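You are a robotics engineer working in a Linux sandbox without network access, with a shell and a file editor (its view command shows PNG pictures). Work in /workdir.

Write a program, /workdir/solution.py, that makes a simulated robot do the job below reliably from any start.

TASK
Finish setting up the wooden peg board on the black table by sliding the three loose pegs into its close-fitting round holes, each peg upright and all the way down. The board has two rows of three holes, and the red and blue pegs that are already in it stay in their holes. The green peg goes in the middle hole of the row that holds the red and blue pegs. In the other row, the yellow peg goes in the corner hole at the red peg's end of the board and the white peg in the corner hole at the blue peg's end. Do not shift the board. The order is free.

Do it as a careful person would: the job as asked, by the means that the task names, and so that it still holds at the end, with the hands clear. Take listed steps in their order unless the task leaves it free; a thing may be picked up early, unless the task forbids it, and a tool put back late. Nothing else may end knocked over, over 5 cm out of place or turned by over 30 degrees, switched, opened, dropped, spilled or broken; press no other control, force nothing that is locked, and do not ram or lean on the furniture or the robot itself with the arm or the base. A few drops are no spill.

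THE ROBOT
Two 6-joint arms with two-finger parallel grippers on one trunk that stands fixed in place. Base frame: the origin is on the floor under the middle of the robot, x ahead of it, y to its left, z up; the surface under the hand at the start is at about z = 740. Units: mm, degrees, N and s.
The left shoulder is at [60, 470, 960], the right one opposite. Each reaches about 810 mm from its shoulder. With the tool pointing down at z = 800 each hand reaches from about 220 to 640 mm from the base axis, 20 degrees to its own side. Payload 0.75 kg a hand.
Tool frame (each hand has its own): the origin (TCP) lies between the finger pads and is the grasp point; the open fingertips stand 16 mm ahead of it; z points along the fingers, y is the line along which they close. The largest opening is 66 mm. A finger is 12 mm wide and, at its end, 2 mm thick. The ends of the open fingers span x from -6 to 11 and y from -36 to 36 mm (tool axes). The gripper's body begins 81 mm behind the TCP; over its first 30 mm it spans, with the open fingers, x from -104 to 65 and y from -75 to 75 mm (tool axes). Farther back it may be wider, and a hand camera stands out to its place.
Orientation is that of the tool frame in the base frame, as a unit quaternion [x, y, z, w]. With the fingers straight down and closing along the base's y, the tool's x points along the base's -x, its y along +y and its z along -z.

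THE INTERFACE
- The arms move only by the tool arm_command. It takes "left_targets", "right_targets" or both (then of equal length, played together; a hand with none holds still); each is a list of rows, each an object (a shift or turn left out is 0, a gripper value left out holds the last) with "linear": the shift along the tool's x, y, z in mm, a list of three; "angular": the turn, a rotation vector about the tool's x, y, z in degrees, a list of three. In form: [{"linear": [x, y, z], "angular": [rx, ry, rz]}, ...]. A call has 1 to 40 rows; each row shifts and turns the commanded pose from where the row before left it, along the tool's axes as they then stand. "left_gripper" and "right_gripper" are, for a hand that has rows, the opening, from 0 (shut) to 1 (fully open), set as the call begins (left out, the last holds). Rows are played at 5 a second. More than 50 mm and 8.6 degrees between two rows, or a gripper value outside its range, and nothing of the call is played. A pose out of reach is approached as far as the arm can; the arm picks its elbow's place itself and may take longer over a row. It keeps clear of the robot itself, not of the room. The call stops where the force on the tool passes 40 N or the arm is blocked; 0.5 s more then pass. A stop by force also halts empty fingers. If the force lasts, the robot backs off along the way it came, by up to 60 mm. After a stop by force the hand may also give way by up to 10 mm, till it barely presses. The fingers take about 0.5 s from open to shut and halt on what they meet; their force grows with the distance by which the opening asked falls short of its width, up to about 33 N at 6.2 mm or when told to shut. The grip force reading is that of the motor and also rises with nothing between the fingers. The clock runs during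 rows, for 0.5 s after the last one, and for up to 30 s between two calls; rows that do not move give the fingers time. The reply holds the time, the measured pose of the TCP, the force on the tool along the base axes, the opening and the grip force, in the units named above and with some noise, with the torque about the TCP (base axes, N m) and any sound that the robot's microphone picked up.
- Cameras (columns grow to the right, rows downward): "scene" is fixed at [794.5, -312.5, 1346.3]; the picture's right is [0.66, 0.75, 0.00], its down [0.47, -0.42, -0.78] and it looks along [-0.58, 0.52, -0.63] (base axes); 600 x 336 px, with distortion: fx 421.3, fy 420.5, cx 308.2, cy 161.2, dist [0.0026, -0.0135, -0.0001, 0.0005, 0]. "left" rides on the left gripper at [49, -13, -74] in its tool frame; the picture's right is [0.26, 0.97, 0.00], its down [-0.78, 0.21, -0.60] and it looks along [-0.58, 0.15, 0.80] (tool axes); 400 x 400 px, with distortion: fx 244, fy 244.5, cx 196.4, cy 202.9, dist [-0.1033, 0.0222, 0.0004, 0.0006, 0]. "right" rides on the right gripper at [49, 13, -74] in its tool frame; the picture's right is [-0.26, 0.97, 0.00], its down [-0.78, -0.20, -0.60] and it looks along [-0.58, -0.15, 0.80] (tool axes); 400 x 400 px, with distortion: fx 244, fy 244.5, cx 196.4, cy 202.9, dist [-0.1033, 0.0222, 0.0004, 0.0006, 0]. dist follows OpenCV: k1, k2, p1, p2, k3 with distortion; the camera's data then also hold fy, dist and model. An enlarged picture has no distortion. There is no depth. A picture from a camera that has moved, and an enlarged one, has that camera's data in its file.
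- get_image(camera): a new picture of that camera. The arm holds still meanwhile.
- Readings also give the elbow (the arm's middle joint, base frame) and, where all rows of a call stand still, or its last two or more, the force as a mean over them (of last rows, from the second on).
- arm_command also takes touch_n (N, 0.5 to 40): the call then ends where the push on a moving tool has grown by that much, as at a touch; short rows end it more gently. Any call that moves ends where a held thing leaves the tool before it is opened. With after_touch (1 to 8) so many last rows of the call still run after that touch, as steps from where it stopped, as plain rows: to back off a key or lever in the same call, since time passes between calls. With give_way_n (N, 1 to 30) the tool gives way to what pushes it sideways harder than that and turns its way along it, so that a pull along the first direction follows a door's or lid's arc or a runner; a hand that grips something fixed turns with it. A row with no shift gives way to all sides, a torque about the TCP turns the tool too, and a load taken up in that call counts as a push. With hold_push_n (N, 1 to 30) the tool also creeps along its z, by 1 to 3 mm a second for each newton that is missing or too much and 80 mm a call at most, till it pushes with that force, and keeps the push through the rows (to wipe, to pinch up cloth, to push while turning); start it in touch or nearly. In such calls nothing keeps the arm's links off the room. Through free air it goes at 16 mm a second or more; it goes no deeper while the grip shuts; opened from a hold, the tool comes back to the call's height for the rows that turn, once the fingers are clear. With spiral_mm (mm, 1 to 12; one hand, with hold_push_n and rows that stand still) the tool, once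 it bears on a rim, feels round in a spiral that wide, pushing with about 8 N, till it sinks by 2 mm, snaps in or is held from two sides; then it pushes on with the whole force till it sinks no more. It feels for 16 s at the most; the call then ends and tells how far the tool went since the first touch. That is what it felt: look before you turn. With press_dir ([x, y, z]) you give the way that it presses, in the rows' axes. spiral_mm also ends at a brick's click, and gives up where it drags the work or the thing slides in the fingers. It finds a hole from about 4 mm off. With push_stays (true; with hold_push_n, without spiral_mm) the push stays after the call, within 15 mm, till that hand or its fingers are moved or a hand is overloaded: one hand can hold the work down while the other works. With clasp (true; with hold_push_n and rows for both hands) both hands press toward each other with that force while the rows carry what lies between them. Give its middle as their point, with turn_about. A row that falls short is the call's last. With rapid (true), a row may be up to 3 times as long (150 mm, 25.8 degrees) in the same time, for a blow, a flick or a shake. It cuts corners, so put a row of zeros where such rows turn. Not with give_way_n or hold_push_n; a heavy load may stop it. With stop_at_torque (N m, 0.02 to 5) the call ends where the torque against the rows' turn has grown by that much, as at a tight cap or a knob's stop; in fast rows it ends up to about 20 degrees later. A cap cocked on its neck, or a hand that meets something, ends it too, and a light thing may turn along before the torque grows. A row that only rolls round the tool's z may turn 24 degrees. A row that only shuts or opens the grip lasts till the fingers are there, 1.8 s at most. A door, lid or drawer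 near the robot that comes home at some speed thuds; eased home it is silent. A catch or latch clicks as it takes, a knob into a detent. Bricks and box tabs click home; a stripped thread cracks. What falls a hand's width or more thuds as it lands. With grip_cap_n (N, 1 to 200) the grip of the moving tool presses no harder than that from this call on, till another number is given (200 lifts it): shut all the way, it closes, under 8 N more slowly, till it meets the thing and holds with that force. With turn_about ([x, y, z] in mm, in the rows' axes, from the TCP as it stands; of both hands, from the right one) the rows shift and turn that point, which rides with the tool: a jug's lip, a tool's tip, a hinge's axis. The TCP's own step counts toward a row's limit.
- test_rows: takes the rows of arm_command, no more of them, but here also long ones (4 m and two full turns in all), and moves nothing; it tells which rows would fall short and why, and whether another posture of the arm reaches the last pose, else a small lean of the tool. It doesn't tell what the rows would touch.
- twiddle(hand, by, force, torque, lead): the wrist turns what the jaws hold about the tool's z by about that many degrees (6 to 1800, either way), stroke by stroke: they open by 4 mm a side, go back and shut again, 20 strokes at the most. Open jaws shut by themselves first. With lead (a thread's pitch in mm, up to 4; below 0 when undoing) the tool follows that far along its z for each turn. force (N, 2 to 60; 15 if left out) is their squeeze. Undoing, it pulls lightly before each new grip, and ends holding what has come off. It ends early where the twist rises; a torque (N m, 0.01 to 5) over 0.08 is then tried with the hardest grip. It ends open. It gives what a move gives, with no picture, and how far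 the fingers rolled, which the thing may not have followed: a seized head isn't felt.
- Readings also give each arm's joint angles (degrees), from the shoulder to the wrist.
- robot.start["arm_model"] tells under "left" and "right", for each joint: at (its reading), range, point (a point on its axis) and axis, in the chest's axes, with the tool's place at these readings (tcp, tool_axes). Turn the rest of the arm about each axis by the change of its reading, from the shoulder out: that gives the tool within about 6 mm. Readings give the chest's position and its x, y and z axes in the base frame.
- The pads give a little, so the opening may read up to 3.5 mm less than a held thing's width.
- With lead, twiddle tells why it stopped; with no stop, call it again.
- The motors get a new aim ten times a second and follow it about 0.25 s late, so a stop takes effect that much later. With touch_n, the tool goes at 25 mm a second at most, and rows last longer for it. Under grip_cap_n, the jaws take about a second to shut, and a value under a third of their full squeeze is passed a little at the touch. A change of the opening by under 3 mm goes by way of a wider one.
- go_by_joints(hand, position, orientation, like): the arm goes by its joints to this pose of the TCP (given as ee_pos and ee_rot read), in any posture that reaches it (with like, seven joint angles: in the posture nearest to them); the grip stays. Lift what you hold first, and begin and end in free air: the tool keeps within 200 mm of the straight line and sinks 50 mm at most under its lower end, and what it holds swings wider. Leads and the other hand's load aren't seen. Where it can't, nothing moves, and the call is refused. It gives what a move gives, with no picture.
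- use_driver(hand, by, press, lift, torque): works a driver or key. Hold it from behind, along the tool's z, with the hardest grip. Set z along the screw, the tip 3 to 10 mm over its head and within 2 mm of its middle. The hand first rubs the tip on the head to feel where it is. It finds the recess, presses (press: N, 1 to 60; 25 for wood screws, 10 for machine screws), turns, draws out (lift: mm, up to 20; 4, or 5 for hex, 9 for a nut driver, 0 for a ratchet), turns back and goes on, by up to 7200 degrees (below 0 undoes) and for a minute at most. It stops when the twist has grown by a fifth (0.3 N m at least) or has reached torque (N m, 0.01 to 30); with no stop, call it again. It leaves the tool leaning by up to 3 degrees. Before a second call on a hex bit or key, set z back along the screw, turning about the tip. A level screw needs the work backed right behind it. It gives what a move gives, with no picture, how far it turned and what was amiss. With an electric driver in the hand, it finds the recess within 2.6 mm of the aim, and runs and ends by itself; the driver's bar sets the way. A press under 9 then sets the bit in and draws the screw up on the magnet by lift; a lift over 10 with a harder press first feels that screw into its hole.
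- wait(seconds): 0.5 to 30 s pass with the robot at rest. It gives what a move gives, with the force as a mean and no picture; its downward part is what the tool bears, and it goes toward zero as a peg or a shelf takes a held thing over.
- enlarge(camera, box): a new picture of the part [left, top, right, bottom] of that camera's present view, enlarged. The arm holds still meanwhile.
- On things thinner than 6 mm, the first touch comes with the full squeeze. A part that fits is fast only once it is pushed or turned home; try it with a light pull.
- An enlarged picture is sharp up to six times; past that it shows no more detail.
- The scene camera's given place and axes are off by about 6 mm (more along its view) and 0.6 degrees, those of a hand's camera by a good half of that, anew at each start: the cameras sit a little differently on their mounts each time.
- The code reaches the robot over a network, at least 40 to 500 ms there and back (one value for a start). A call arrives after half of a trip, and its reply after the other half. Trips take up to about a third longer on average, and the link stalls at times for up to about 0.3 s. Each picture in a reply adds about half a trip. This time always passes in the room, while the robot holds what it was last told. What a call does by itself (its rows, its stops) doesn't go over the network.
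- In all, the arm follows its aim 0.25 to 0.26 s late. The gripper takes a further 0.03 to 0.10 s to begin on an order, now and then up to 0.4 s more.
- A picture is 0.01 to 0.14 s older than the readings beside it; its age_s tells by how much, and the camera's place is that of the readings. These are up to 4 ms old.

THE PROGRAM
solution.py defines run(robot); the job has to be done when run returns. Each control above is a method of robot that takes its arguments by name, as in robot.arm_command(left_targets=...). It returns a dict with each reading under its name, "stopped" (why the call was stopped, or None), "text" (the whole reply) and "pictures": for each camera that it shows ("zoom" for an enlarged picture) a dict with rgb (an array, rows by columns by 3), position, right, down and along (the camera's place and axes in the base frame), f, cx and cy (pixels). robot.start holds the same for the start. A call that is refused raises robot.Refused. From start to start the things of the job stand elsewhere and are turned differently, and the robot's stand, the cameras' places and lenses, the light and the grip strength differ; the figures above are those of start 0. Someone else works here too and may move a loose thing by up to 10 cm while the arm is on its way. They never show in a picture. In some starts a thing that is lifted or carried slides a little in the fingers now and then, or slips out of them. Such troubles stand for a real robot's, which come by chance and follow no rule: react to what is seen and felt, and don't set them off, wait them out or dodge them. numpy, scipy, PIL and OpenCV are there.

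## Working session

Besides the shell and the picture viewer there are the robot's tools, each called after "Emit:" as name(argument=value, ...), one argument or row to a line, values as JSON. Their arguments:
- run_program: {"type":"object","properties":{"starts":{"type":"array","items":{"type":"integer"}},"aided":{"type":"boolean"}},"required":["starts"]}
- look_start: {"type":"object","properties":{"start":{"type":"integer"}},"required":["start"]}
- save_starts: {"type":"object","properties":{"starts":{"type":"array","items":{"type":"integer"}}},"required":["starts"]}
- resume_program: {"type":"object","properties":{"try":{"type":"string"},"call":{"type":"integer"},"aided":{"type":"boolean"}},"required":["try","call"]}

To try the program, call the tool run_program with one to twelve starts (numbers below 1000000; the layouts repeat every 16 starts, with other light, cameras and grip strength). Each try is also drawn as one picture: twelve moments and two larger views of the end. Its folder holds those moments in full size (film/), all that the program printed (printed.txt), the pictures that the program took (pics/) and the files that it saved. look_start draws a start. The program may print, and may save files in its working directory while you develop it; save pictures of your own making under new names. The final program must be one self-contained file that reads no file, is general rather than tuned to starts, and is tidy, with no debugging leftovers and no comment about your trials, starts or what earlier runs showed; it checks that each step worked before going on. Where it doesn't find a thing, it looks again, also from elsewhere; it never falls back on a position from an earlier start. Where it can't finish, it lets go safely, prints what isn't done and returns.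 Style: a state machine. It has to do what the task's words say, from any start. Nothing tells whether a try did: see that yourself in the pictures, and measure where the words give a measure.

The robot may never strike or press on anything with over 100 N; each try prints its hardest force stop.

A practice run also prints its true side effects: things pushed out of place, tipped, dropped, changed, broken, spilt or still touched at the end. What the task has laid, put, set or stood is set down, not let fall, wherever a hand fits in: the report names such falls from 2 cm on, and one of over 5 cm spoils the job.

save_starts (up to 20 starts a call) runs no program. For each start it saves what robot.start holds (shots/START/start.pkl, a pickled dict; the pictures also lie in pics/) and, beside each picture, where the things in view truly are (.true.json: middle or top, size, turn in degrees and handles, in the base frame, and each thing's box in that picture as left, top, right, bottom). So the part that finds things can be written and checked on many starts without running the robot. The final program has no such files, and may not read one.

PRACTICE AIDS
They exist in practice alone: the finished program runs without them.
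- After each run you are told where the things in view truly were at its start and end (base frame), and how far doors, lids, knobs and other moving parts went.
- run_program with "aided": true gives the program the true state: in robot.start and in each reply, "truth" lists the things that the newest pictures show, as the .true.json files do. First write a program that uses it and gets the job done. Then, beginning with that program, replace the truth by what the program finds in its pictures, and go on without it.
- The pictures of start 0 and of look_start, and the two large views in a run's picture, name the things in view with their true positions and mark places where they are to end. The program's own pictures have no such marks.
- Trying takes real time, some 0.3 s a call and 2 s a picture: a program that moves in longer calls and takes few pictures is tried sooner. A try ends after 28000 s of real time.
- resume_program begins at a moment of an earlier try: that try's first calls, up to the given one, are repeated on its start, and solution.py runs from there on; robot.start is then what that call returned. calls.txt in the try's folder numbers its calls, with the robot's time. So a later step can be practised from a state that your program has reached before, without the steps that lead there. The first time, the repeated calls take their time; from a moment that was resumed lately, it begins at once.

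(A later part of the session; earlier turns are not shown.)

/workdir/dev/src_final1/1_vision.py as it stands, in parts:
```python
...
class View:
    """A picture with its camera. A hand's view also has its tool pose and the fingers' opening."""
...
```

```bash
cd /workdir; sed -n '1,330p' src/1_vision.py
```

```text
# ---------------------------------------------------------------- vision

SPECK = np.ones((3, 3), np.uint8)
EDGE_NOISE, WHITENESS, WHITE_LEVELS = 1.0, 2.7, (1.0, 1.45, 1.7, 2.1, 2.8)


def despeckled(mask):
    return cv2.morphologyEx(np.uint8(mask), cv2.MORPH_OPEN, SPECK) > 0


class View:
    """A picture with its camera. A hand's view also has its tool pose and the fingers' opening."""

    def __init__(self, picture):
        self.rgb = picture["rgb"]
        self.smooth = cv2.GaussianBlur(self.rgb.astype(np.float32), (0, 0), 0.7)
        self.size = np.array(self.rgb.shape[1::-1])
        self.focal = np.array([picture["f"], picture.get("fy", picture["f"])], float)
        self.centre = np.array([picture["cx"], picture["cy"]], float)
        self.distortion = np.array(picture.get("dist", np.zeros(5)), float)
        self.camera = pose(squared_up([picture[axis] for axis in ("right", "down", "along")]), picture["position"])
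        self.tool, self.opening = None, None
        self.masks, self.lightness = self._colour_masks()

    def _colour_masks(self):
        """A mask for each colour, and how many times lighter each pixel is than the ground around it."""
        hue, saturation, value = cv2.split(cv2.cvtColor(self.smooth, cv2.COLOR_RGB2HSV))
        yellowness = (self.smooth[..., 1] - self.smooth[..., 2]) / np.maximum(value, 1)
        dull = (saturation < 0.25) & (value < 130)
        table = np.median(self.smooth[dull], axis=0) + 1 if dull.any() else np.full(3, 50.0)
        balanced = cv2.cvtColor((self.smooth / table).astype(np.float32), cv2.COLOR_RGB2HSV)[..., 1]
        grey = np.minimum(saturation, balanced)
        lit = value > 30
        yellow = lit & (hue > 36) & (hue < 70) & (yellowness > np.interp(hue, [42, 50], [0.37, 0.31]))
        pale = grey < np.interp(value, [150, 235], [0.3, 0.16])
        ground = np.maximum(cv2.morphologyEx(value * pale, cv2.MORPH_OPEN, np.ones((71, 71), np.uint8)), table.max())
        timber = lit & (hue > 18) & (hue < 64) & ~pale & ~yellow
        glow = np.percentile(value[timber], 80) if timber.any() else 255
        return {"red": lit & ((hue < 16) | (hue > 345)) & (saturation > 0.35),
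                "green": lit & (hue > 70) & (hue < 165) & (saturation > np.interp(value, [110, 190], [0.27, 0.18])),
                "blue": lit & (hue > 195) & (hue < 240) & (saturation > 0.3),
                "yellow": yellow,
                "pale": pale,
                "white": despeckled(pale & (value > 1.45 * ground)),
                "wood": timber & (value > 0.68 * glow) | pale & (value > 200)}, value / ground

    def patches(self, colour):
        """(mask, middle) of each patch of a colour. White is cut at several levels, to part it from grey."""
        whites = (despeckled(self.masks["pale"] & (self.lightness > level)) for level in WHITE_LEVELS)
        for mask in whites if colour == "white" else [self.masks[colour]]:
            mask = cv2.morphologyEx(np.uint8(mask), cv2.MORPH_CLOSE, SPECK)
            _, labels, stats, centres = cv2.connectedComponentsWithStats(mask)
            for label in np.flatnonzero(stats[1:, cv2.CC_STAT_AREA] > 25) + 1:
                patch = labels == label
                if colour != "white" or np.percentile(self.lightness[patch], 95) > WHITENESS:
                    yield patch, centres[label]

    def project(self, points):
        local = apply(inv(self.camera), points)
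        depth = np.maximum(local[..., 2], 1.0)
        x, y = local[..., 0] / depth, local[..., 1] / depth
        k1, k2, p1, p2, k3 = self.distortion
        r = np.minimum(x * x + y * y, 2.5)
        gain = 1 + r * (k1 + r * (k2 + r * k3))
        bent = np.stack([x * gain + 2 * p1 * x * y + p2 * (r + 2 * x * x),
                         y * gain + 2 * p2 * x * y + p1 * (r + 2 * y * y)], -1)
        return bent * self.focal + self.centre

    def point_at(self, pixel, z):
        """Where the ray through a pixel meets the level z, or None."""
        plain = ((pixel - self.centre) / self.focal).reshape(1, 1, 2)
        ray = self.camera[:3, :3] @ [*cv2.undistortPoints(plain, np.eye(3), self.distortion).ravel(), 1]
        if ray[2] > -0.15:
            return None
        return self.camera[:3, 3] + ray * (z - self.camera[2, 3]) / ray[2]

    def scale_at(self, point):
        """Pixels per mm."""
        return self.focal[0] / max(apply(inv(self.camera), point)[2], 1.0)

    def contains(self, pixels):
        return np.all((pixels > 2) & (pixels < self.size - 3), axis=-1)

    def sample(self, image, pixels):
        if not pixels.size:
            return np.zeros(pixels.shape[:-1] + image.shape[2:])
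        pixels = np.atleast_2d(pixels.astype(np.float32))
        flat = pixels.ndim == 2
        values = cv2.remap(image.astype(np.float32, copy=False), pixels[None] if flat else pixels, None,
                           cv2.INTER_LINEAR, borderMode=cv2.BORDER_REPLICATE)
        return values[0] if flat else values

    def normals(self, points, tangents):
        """The pixels of points on a curve, and the curve's normals there."""
        pixels = self.project(points)
        along = unit(self.project(points + 0.1 * unit(tangents)) - pixels)
        return pixels, along[:, ::-1] * [1, -1]

    def outline(self, corners, spacing):
        """Points and tangents on the outline of a convex body, about `spacing` mm apart."""
        local = apply(inv(self.camera), corners)
        flat = local[:, :2] / np.maximum(local[:, 2:], 1.0)
        loop = cv2.convexHull(flat.astype(np.float32), returnPoints=False).ravel()
        loop = np.append(loop, loop[0])
        lengths = np.append(0, np.cumsum(norm(np.diff(corners[loop], axis=0), axis=1)))
        at = np.arange(0, lengths[-1], spacing)
        side = np.searchsorted(lengths, at, side="right") - 1
        tangents = corners[loop[side + 1]] - corners[loop[side]]
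        share = (at - lengths[side]) / (lengths[side + 1] - lengths[side])
        return corners[loop[side]] + share[:, None] * tangents, tangents

    def cover(self, bodies, margin=0):
        """The pixels that convex bodies cover."""
        mask = np.zeros(self.rgb.shape[:2], np.uint8)
        for corners in bodies:
            polygon = np.clip(self.project(self.outline(corners, 1.0)[0]), -2000, 2000)
            cv2.fillPoly(mask, [np.round(polygon * 8).astype(np.int32)], 1, shift=3)
        return cv2.dilate(mask, np.ones((2 * margin + 1,) * 2, np.uint8)) > 0

    def finger_parts(self, corners):
        """Finger corners, placed on both fingers."""
        if self.tool is None:
            return []
        return [apply(self.tool, (corners + [0, self.opening / 2, 0]) * [1, side, 1]) for side in (1, -1)]

    def hidden(self, bodies=(), margin=3):
        return self.cover([*self.finger_parts(FINGER_BULK), *bodies], margin)


def find_mount_error(view):
    """How far the hand camera sits from its stated place (tool axes), judged by the fingers' edges."""
    points, tangents = [], []
    for corners in view.finger_parts(FINGER_CORNERS):
        for a, b, count in FINGER_EDGES:
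            share = (np.arange(count)[:, None] + 0.5) / count
            points.append(corners[a] + share * (corners[b] - corners[a]))
            tangents.append(np.tile(corners[b] - corners[a], (count, 1)))
    points = np.vstack(points)
    normals = view.normals(points, np.vstack(tangents))[1]
    shade = np.log(view.smooth.mean(axis=2) + 10)
    slope = np.dstack([cv2.Sobel(shade, -1, 1, 0), cv2.Sobel(shade, -1, 0, 1)]) / 8

    def scores(errors):
        pixels = view.project(points - errors[:, None])
        contrast = (view.sample(slope, pixels) * normals).sum(-1) * view.contains(pixels)
        return np.abs(np.clip(contrast, -0.03, 0.03).reshape(len(errors), -1, 8).mean(2)).mean(1)

    best = np.zeros(3)
    for reach, step in ((9.0, 0.6), (0.8, 0.2)):
        across = span(reach, step)
        errors = best + grid(across, across, span(1.7 * reach, 2.5 * step)) @ view.camera[:3, :3].T
        best = errors[np.concatenate([scores(part) for part in np.array_split(errors, 20)]).argmax()]
    return view.tool[:3, :3].T @ best


def find_pegs(view, colour, level=TABLE_Z, seated=False):
    """Patches of a colour that have a peg's size and shape: (match, pose) for each way that a peg could
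    stand or lie on that level, the best first."""
    visible = ~view.hidden(margin=0)
    if seated:
        body, postures = SEATED_PEG, [(np.eye(3), PEG_LENGTH / 2 - HOLE_DEPTH)]
    else:
        body, postures = PEG, [(np.eye(3), PEG_LENGTH / 2)]
        postures += [(tool_rotation(a, 90), PEG_RADIUS) for a in range(0, 180, 15)]
    found = []
    for patch, centre in view.patches(colour):
        rough = view.point_at(centre, level + PEG_RADIUS)
        if rough is None or not 150 < patch.sum() / view.scale_at(rough) ** 2 < 4000:
            continue
        fits = []
        for rotation, height in postures:
            aim = centre
            for _ in range(2):
                place = view.point_at(aim, level + height)
                if place is None:
                    break
                frame = placing(rotation, PEG_MIDDLE, place)
                shape = view.cover([apply(frame, body)]) & visible
                if not shape.any():
                    break
                aim = aim + centre - np.argwhere(shape).mean(0)[::-1]
            else:
                fits.append(((shape & patch).sum() / (shape | patch).sum(), frame))
        found += [fit for fit in fits if fit[0] > 0.2]
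    return sorted(found, key=lambda fit: -fit[0])


def steepest(profiles, offsets):
    """Where each profile peaks, finer than its samples, and how high."""
    rows = np.arange(len(profiles))
    top = np.clip(profiles.argmax(1), 1, profiles.shape[1] - 2)
    before, peak, after = (profiles[rows, top + k] for k in (-1, 0, 1))
    rest = np.clip(0.5 * (before - after) / np.minimum(before - 2 * peak + after, -1e-6), -1, 1)
    return offsets[top] + rest * (offsets[1] - offsets[0]), peak


def edge_profiles(view, image, pixels, normals, reach):
    """How the image changes along the normals, within `reach` of the pixels."""
    offsets = span(np.ceil(reach) + 0.5, 0.5)
    values = view.sample(image, pixels[:, None] + offsets[:, None] * normals[:, None])
    return values[:, 2:] - values[:, :-2], offsets[1:-1]


def fit_pose(view, frame, points, normals, targets, weights, tolerance, prior):
    """Move a frame till its points lie on the edges found. The prior is (a pose, a point of it, how far
    that may be off in mm and degrees). Returns the frame with the misses, in pixels."""
    anchor, point, doubt = prior
    stiffness = np.repeat(EDGE_NOISE / np.array(doubt), 3) ** 2

    def stepped(step):
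        pivot = apply(frame, point)
        return placing(turn(step[3:]), pivot, pivot + step[:3]) @ frame

    def misses(step):
        return ((view.project(apply(stepped(step), points)) - targets) * normals).sum(1)

    for _ in range(3):
        miss = misses(np.zeros(6))
        slopes = np.column_stack([(misses(0.01 * axis) - miss) / 0.01 for axis in np.eye(6)])
        trust = weights / (1 + (miss / tolerance) ** 2) ** 2
        pull = stiffness * difference(anchor, frame, point) - slopes.T @ (trust * miss)
        frame = stepped(np.linalg.solve(slopes.T @ (slopes * trust[:, None]) + np.diag(stiffness), pull))
    return frame, misses(np.zeros(6))


def peg_edges(view, frame, start):
    """Points, tangents and weights, in the peg's frame, of the edges that the camera sees from `start` mm
    up: the two sides, the rim of an end that faces it, and the near arc of one that faces away."""
    eye = apply(inv(frame), view.camera[:3, 3])
    distance, edges = norm(eye[:2]), []
    half = np.degrees(np.arccos(PEG_RADIUS / distance)) if distance > 1.5 * PEG_RADIUS else 0
    inset = PEG_CHAMFER / 2
    for z, faces in ((inset, eye[2] < 0), (PEG_LENGTH - inset, eye[2] > PEG_LENGTH)):
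        for angle in np.arange(-176, 180, 8):
            outward, near = heading(bearing(eye) + angle), abs(angle) < half
            if z > start and (faces or near):
                weight = 0.4 if faces and near else 1
                edges.append(((PEG_RADIUS - inset) * outward + z * UP, np.cross(UP, outward), weight))
    for angle, z in itertools.product((-half, half) if half else (), np.arange(start + 2, PEG_LENGTH - 1, 2.2)):
        edges.append((PEG_RADIUS * heading(bearing(eye) + angle) + z * UP, UP, 1))
    return [np.array(part, float) for part in zip(*edges)]


def variants(frame, pivot, shifts, turns):
    """The frame shifted in each of these ways, and then turned about the pivot in each of those."""
    moved = np.tile(frame, (len(shifts), 1, 1))
    moved[:, :3, 3] += shifts
    return np.vstack([placing(turn(vector), pivot, pivot) @ moved for vector in turns])


def around(view, frame, reach):
    """Poses near that of a peg which stands or lies on something."""
    centre = apply(frame, PEG_MIDDLE)
    across = span(reach, 1.2 / view.scale_at(centre))
    sight = (view.camera[:3, 3] - centre) / (view.camera[2, 3] - centre[2])
    shifts = grid(across, across, span(reach, reach / 2)) @ np.array([[1, 0, 0], [0, 1, 0], sight])
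    return variants(frame, centre, shifts, np.outer([0] if frame[2, 2] > 0.7 else span(9, 3), UP))


def in_fingers(view, frame, slip, swing):
    """Poses that a held peg takes as it slips and swings between the fingers."""
    closing = view.tool[:3, 1]
    shifts = grid(span(slip, 0.8), span(1.2, 0.6)) @ np.array([frame[:3, 2], closing])
    return variants(frame, apply(view.tool, PINCH), shifts, np.outer(span(swing, 1.75), closing))


def fit_peg(view, colour, frame, trials, doubt, others=(), start=0.0):
    """The best of the trial poses around `frame`, refined on the peg's edges. Returns it with the share
    of the edges that agrees."""
    shade = np.log(view.smooth + 20)
    clear = 1 - view.hidden(others).astype(np.float32)
    facing = PEG_RADIUS * heading(bearing(apply(inv(frame), view.camera[:3, 3])))
    front = np.vstack([facing + np.outer(np.linspace(start + 2, PEG_LENGTH - 4, 14), UP), ring(6, 10, PEG_LENGTH)])
    points, tangents, weights = peg_edges(view, frame, start)
    normals = view.normals(apply(frame, points), tangents @ frame[:3, :3].T)[1]

    def seen(poses, local):
        pixels = view.project(local @ poses[:, :3, :3].transpose(0, 2, 1) + poses[:, None, :3, 3])
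        return pixels, view.contains(pixels) * view.sample(clear, pixels)

    def colouring(poses):
        pixels, shown = seen(poses, front)
        return (view.sample(view.masks[colour], pixels) * shown).sum(1) / (shown.sum(1) + 1)

    def scores(poses):
        pixels, shown = seen(poses, points)
        contrast = norm(view.sample(shade, pixels + normals) - view.sample(shade, pixels - normals), axis=-1)
        edges = ((np.minimum(contrast / 0.3, 1) - 0.4) * shown * weights).mean(1)
        return edges + 0.5 * colouring(poses) - 0.002 * norm(poses[:, :3, 3] - frame[:3, 3], axis=1)

    parts = np.array_split(trials, 1 + len(trials) // 2000)
    frame = trials[np.concatenate([scores(part) for part in parts]).argmax()]
    prior = (frame, PEG_HOLD, doubt)
    for search in (3, 2, 1, 2):
        points, tangents, weights = peg_edges(view, frame, start)
        pixels, normals = view.normals(apply(frame, points), tangents @ frame[:3, :3].T)
        weights = weights * seen(frame[None], points)[1][0]
        change, offsets = edge_profiles(view, view.smooth, pixels, normals, search)
        offset, strength = steepest(norm(change, axis=2), offsets)
        sharp = strength > 2 + 0.03 * view.sample(view.smooth, pixels).mean(1)
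        frame, miss = fit_pose(view, frame, points, normals, pixels + offset[:, None] * normals, weights * sharp,
                               max(search / 3, 0.6), prior)
    agreement = weights @ (sharp & (np.abs(miss) < 0.7)) / max(weights.sum(), 0.3 * len(weights))
    return frame, agreement * min(1, 2 * colouring(frame[None])[0])


def in_front(view, bodies, frame):
    """The bodies that are nearer to the camera than a peg."""
    eye = view.camera[:2, 3]
    return [body for body in bodies if norm(body.mean(0)[:2] - eye) < norm(apply(frame, PEG_MIDDLE)[:2] - eye)]


def standing_bodies(board, filled):
    return [apply(board.seat(name), SEATED_PEG) for name in filled]


def match_board(view, board, filled, others=(), reach=36.0):
    """Shift and turn the board till its colours match the picture. Returns it with the match (at most 1)."""
    holes = np.array([board.hole(name) for name in HOLE_OF])
    top = grid(span(45, 9), span(70, 10), [0.0])
    top = top[norm(top[:, None] - holes, axis=2).min(1) > HOLE_RADIUS + 3]
    spot = np.vstack([np.zeros(3), ring(6, 9)])
    pits = np.vstack([board.hole(name) + spot for name in HOLE_OF if name not in filled])
    x, y = BOARD_HALF + np.clip(3.5 / view.scale_at(board.frame[:3, 3]), 5, 12)
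    border = np.vstack([grid([-x, x], span(70, 7), [0, -BOARD_HEIGHT]), grid(span(49, 7), [-y, y], [0, -BOARD_HEIGHT])])
    body = view.cover([apply(board.frame, BOARD)], 1)
    border = border[view.sample(body, view.project(apply(board.frame, border))) < 0.5]
    hidden = view.hidden(others)
```

```bash
cd /workdir; sed -n '330,420p' src/1_vision.py; sed -n '/^\[294\]/,$p' runs/037_start902892/trace.txt | grep -v " ~ " | sed 's/  */ /g' | cut -c1-120 | head -44
```

```text
    hidden = view.hidden(others)
    behind_pegs = view.cover(standing_bodies(board, filled), 1)
    wood = np.where(hidden, 0, 2.0 * view.masks["wood"] - 1).astype(np.float32)
    tests = []
    for points, image in ((top, wood), (pits, -2 * wood), (border, -wood)):
        tests.append((points[view.sample(behind_pegs, view.project(apply(board.frame, points))) < 0.5], image))
    for name in FIXED:
        tests.append((board.hole(name) + grid([0], [0], np.arange(8, 40, 4)), 3.0 * view.masks[name]))
    tests = [(points, image.astype(np.float32)) for points, image in tests if len(points)]

    def scores(frame, shifts):
        total, possible = 0.0, 0.0
        for points, image in tests:
            pixels = view.project(apply(frame, points) + shifts[:, None])
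            shown = view.contains(pixels) * (1 - view.sample(hidden, pixels))
            total = total + (view.sample(image, pixels) * shown).sum(1)
            possible = possible + shown.sum(1) * np.abs(image).max()
        return total, possible

    frame, match = board.frame, 0.0
    for extent, step, rise, yaw in ((reach, 4.0, 8.0, 6.0), (4.5, 1.5, 3.0, 2.0)):
        shifts = grid(span(extent, step), span(extent, step), span(rise, rise))
        trials = []
        for angle in span(yaw, yaw):
            turned = frame @ pose(turn(angle * UP))
            total, possible = scores(turned, shifts)
            quality = total / (possible + 40)
            trials.append((quality.max(), shifted(turned, shifts[quality.argmax()])))
        match, frame = max(trials, key=lambda trial: trial[0])
    return board.moved(frame), match


def find_board(view, filled):
    """The board anywhere in the picture, by way of its red and blue pegs, or None."""
    reds, blues = (find_pegs(view, colour, BOARD_Z, seated=True)[:3] for colour in FIXED)
    best, best_match = None, 0.45
    for (_, red), (_, blue), side in itertools.product(reds, blues, (1, -1)):
        row = red[:3, 3] - blue[:3, 3]
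        if abs(norm(row) - 2 * HOLE_PITCH) > 20:
            continue
        rotation = turn((bearing(side * row) - 90) * UP)
        between = (red[:3, 3] + blue[:3, 3]) / 2 + HOLE_DEPTH * UP
        guess = Board(placing(rotation, np.array([HOLE_PITCH / 2, 0, 0]), between), side)
        board, match = match_board(view, guess, filled, reach=8.0)
        if match > best_match:
            best, best_match = board, match
    if best is None:
        return None
    centre = view.point_at(view.project(best.frame[:3, 3]), BOARD_Z)
    return best.moved(pose(best.frame[:3, :3], centre))


def board_edges(view, board, filled, fine):
    """Points, tangents and weights, in the board's frame, of its outline and of the rims of its open holes, and
    how many pixels farther in the top face begins. A fine fit takes those creases as edges of their own.
    All edges run with the darker side on the left."""
    circle, to_board = ring(1, 48), inv(board.frame)
    edges = [(board.hole(name) + HOLE_RADIUS * circle, np.cross(UP, circle), np.ones(48), np.zeros(48))
             for name in HOLE_OF if name not in filled]
    points, tangents = view.outline(apply(board.frame, BOARD), 2.5)
    points, tangents = apply(to_board, points), tangents @ to_board[:3, :3].T
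    creases = np.column_stack([np.clip(points[:, :2], BOARD_BEVEL / 2 - BOARD_HALF, BOARD_HALF - BOARD_BEVEL / 2),
                               np.full(len(points), -BOARD_BEVEL / 2)])
    pixels, normals = view.normals(apply(board.frame, points), tangents @ board.frame[:3, :3].T)
    width = ((pixels - view.project(apply(board.frame, creases))) * normals).sum(1)
    if fine:
        edges.append((points, tangents, 0.6 * ((width > 4.5) | (width < 1.5)), 0 * width))
        edges.append((creases, tangents, 0.3 * (width > 4.5), 0 * width))
    else:
        edges.append((points, tangents, np.full(len(points), 0.6), width))
    return [np.concatenate(part) for part in zip(*edges)]


def fit_board(view, board, filled, others, doubt):
    """Refine the board's pose on its edges. Returns it with the share of them that agrees."""
    brightness, shade = view.smooth[..., :2].mean(axis=2), 60 * np.log(view.smooth[..., 0] + 10)
    prior = (board.frame, ORIGIN, doubt)
    scale = min(view.scale_at(board.frame[:3, 3]), view.focal[0] / 100)
    for reach in (4, 4, 2.5, 1.5, 0, 0):
        search, image = max(scale * reach, 2), shade if reach else brightness
        points, tangents, weights, width = board_edges(view, board, filled, fine=not reach)
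        pixels, normals = view.normals(apply(board.frame, points), tangents @ board.frame[:3, :3].T)
        hidden = view.hidden([*standing_bodies(board, filled), *others], int(search / 2) + 2)
        weights = weights * view.contains(pixels) * (view.sample(hidden, pixels) < 0.5)
        outer, offsets = edge_profiles(view, image, pixels, normals, search)
        inner = edge_profiles(view, image, pixels - width[:, None] * normals, normals, search)[0]
        offset, strength = steepest(-(outer + inner) / 2, offsets)
        frame, miss = fit_pose(view, board.frame, points, normals, pixels + offset[:, None] * normals,
                               weights * (strength > 5), max(search / 2.5, 0.7), prior)
        board = board.moved(frame)
    return board, weights @ ((strength > 5) & (np.abs(miss) < 1.0)) / max(weights.sum(), 50)
[294] fit_peg v329 yellow [397.6 178.2 745.4] d[-0.5 2.1 5.4] ax[-0.6 0. ] ag 0.97
[298] fit_peg v334 yellow [399.5 178.2 743.2] d[ 2.2 0. -2.2] ax[-0.9 0. ] ag 0.77
[298] fit_peg v334 yellow [399.6 178.2 742.8] d[-8. 0.8 2.8] ax[-0.7 -0.1] ag 0.78
[298] fit_peg v334 yellow [451.5 158.6 742.5] d[-1.3 4.9 -7. ] ax[-53.3 21. ] ag 0.19
[298] fit_peg v334 yellow [449. 153.9 738.1] d[ 1.9 7.1 -11.4] ax[-46.1 34.1] ag 0.11
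[298] fit_peg v334 yellow [450.7 160.4 746.6] d[-5.4 -1.6 -2.9] ax[-54. 19.1] ag 0.31
[302] fit_peg v343 yellow [401. 178.1 741.1] d[ 1.8 -0. -1.7] ax[-0.5 -0.6] ag 0.54
[302] grasp yellow left tcp [400.2 176.9 792.5] w 42.1 grip [ 9.1 -0. 48.4] 10.0
[305] lift yellow left tcp [400.4 177.2 792.5] w 17.3 grip [ 8.9 -0. 50.6] 9.8
[308] fit_peg v349 yellow [399.3 177.7 783.2] d[0.1 0. 1.2] ax[-2.4 0.5] ag 0.05
[308] fit_peg v349 yellow [399.3 177.7 783.2] d[0.1 0. 1.2] ax[-2.4 0.5] ag 0.05
[308] decide yellow left tcp [398.6 178. 833.2] w 17.3 grip [ 8.9 -0. 50.6] 9.8
[308] carry yellow left tcp [398.6 178. 833.2] w 17.3 grip [ 8.9 -0. 50.6] 9.8
[313] fit_peg v355 yellow [358.2 99. 783.6] d[ 0.2 -0.7 -0. ] ax[-0.1 -0.8] ag 0.12
[313] fit_peg v355 yellow [358.2 99. 783.6] d[ 0.2 -0.7 -0. ] ax[-0.1 -0.8] ag 0.12
[313] fit_board v355 [381.3 48.4 765.7] n[-0.2 -0.6] yaw -1.5 ag 0.98
[313] align yellow left tcp [358.2 99. 834.6] w 17.2 grip [ 8.9 -0. 50.6] 9.8
[337] fit_peg v376 yellow [359.7 94.2 773.1] d[ 0.1 -0.8 0.3] ax[-0.4 -0.3] ag 0.11
[337] fit_peg v376 yellow [359.7 94.2 773.1] d[ 0.1 -0.8 0.3] ax[-0.4 -0.3] ag 0.11
[337] fit_board v376 [381.3 47.9 766. ] n[-0.1 -0.2] yaw -1.4 ag 0.96
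[337] lift yellow left tcp [359.8 94.3 824. ] w 18.2 grip [ 8.9 -0. 50.6] 9.8
[341] fit_peg v383 yellow [360.4 94.4 783.2] d[ 0.4 -0.6 -0. ] ax[-0.3 -0.2] ag 0.09
[341] fit_peg v383 yellow [360.4 94.4 783.2] d[ 0.4 -0.6 -0. ] ax[-0.3 -0.2] ag 0.09
[341] fit_board v383 [381.2 47.3 765.6] n[0.1 0. ] yaw -1.4 ag 0.96
[341] decide yellow left tcp [359.9 94.9 834.3] w 18.2 grip [ 8.9 -0. 50.6] 9.8
[341] carry yellow left tcp [359.9 94.9 834.3] w 18.2 grip [ 8.9 -0. 50.6] 9.8
[341] align yellow left tcp [359.9 94.9 834.3] w 18.2 grip [ 8.9 -0. 50.6] 9.8
[344] fit_peg v390 yellow [359.6 93.3 775.3] d[-0.1 -0.7 0.2] ax[-0.2 -0. ] ag 0.08
[344] fit_peg v390 yellow [359.6 93.3 775.3] d[-0.1 -0.7 0.2] ax[-0.2 -0. ] ag 0.08
[344] fit_board v390 [381. 47.6 766.5] n[-0.1 -0. ] yaw -1.4 ag 0.97
[344] lift yellow left tcp [360. 93.7 825.8] w 18.2 grip [ 8.9 -0. 50.6] 9.8
[348] fit_peg v397 yellow [359.8 93.8 783.1] d[ 0.6 -0.4 0.1] ax[-0.5 -0. ] ag 0.14
[348] fit_peg v397 yellow [359.8 93.8 783.1] d[ 0.6 -0.4 0.1] ax[-0.5 -0. ] ag 0.14
[348] fit_board v397 [381.4 47.3 765.4] n[0. 0.] yaw -1.4 ag 0.97
[348] decide yellow left tcp [359. 94.4 834.8] w 18.2 grip [ 8.9 -0. 50.6] 9.8
[348] carry yellow left tcp [359. 94.4 834.8] w 18.2 grip [ 8.9 -0. 50.6] 9.8
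[348] align yellow left tcp [359. 94.4 834.8] w 18.2 grip [ 8.9 -0. 50.6] 9.8
[373] fit_peg v418 yellow [360.4 93. 773.4] d[ 0.2 -0.7 0.1] ax[-0.3 0.1] ag 0.10
[373] fit_peg v418 yellow [360.4 93. 773.4] d[ 0.2 -0.7 0.1] ax[-0.3 0.1] ag 0.10
[373] fit_board v418 [381.3 47.6 766.7] n[-0. -0.1] yaw -1.4 ag 0.94
[373] lift yellow left tcp [360.3 94. 823.4] w 18.2 grip [ 8.9 -0. 50.6] 9.8
[377] fit_peg v425 yellow [361.3 93.7 785.6] d[ 0.6 -0.3 0.1] ax[-1. -0.] ag 0.12
[377] fit_peg v425 yellow [361.3 93.7 785.6] d[ 0.6 -0.3 0.1] ax[-1. -0.] ag 0.12
[377] fit_board v425 [381. 47.2 765.2] n[ 0. -0.] yaw -1.4 ag 0.96
```

```bash
cd /workdir; cat > dev/vw.py <<'EOF'
import sys,pickle,cv2,numpy as np,glob
ns={}; exec(''.join(open(f).read() for f in sorted(glob.glob('/workdir/src/*.py'))),ns); globals().update({k:v for k,v in ns.items() if k!='__builtins__'})
def load(run): return pickle.load(open(f'/workdir/runs/{run}/log.pkl','rb'))
def mkview(e,cam=None):
    c=e['camera'] if cam is None else cam
    v=View(dict(rgb=e['rgb'],f=e['focal'][0],fy=e['focal'][1],cx=e['centre'][0],cy=e['centre'][1],dist=e['dist'],right=c[:3,0],down=c[:3,1],along=c[:3,2],position=c[:3,3]))
    v.opening=e['opening']; v.tool=None if e['tool'] is None else c@inv(e['camera'])@e['tool']
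    return v
def maskim(v):
    im=np.zeros_like(v.rgb)
    for k,c in (('wood',(120,80,40)),('white',(255,255,255)),('red',(255,0,0)),('green',(0,255,0)),('blue',(0,0,255)),('yellow',(255,255,0))): im[v.masks[k]]=c
    return im
if __name__=='__main__':
    log=load(sys.argv[1]); top=[];bot=[]
    for i in sys.argv[2:]:
        v=mkview(log[int(i)][1]); top.append(cv2.resize(v.rgb,(400,400))); bot.append(cv2.resize(maskim(v),(400,400)))
    cv2.imwrite('/workdir/pics/vw.png',np.vstack([np.hstack(top),np.hstack(bot)])[...,::-1])
EOF
python3 dev/vw.py 037_start902892 196 209 244 329
```

```text
(no output)
```

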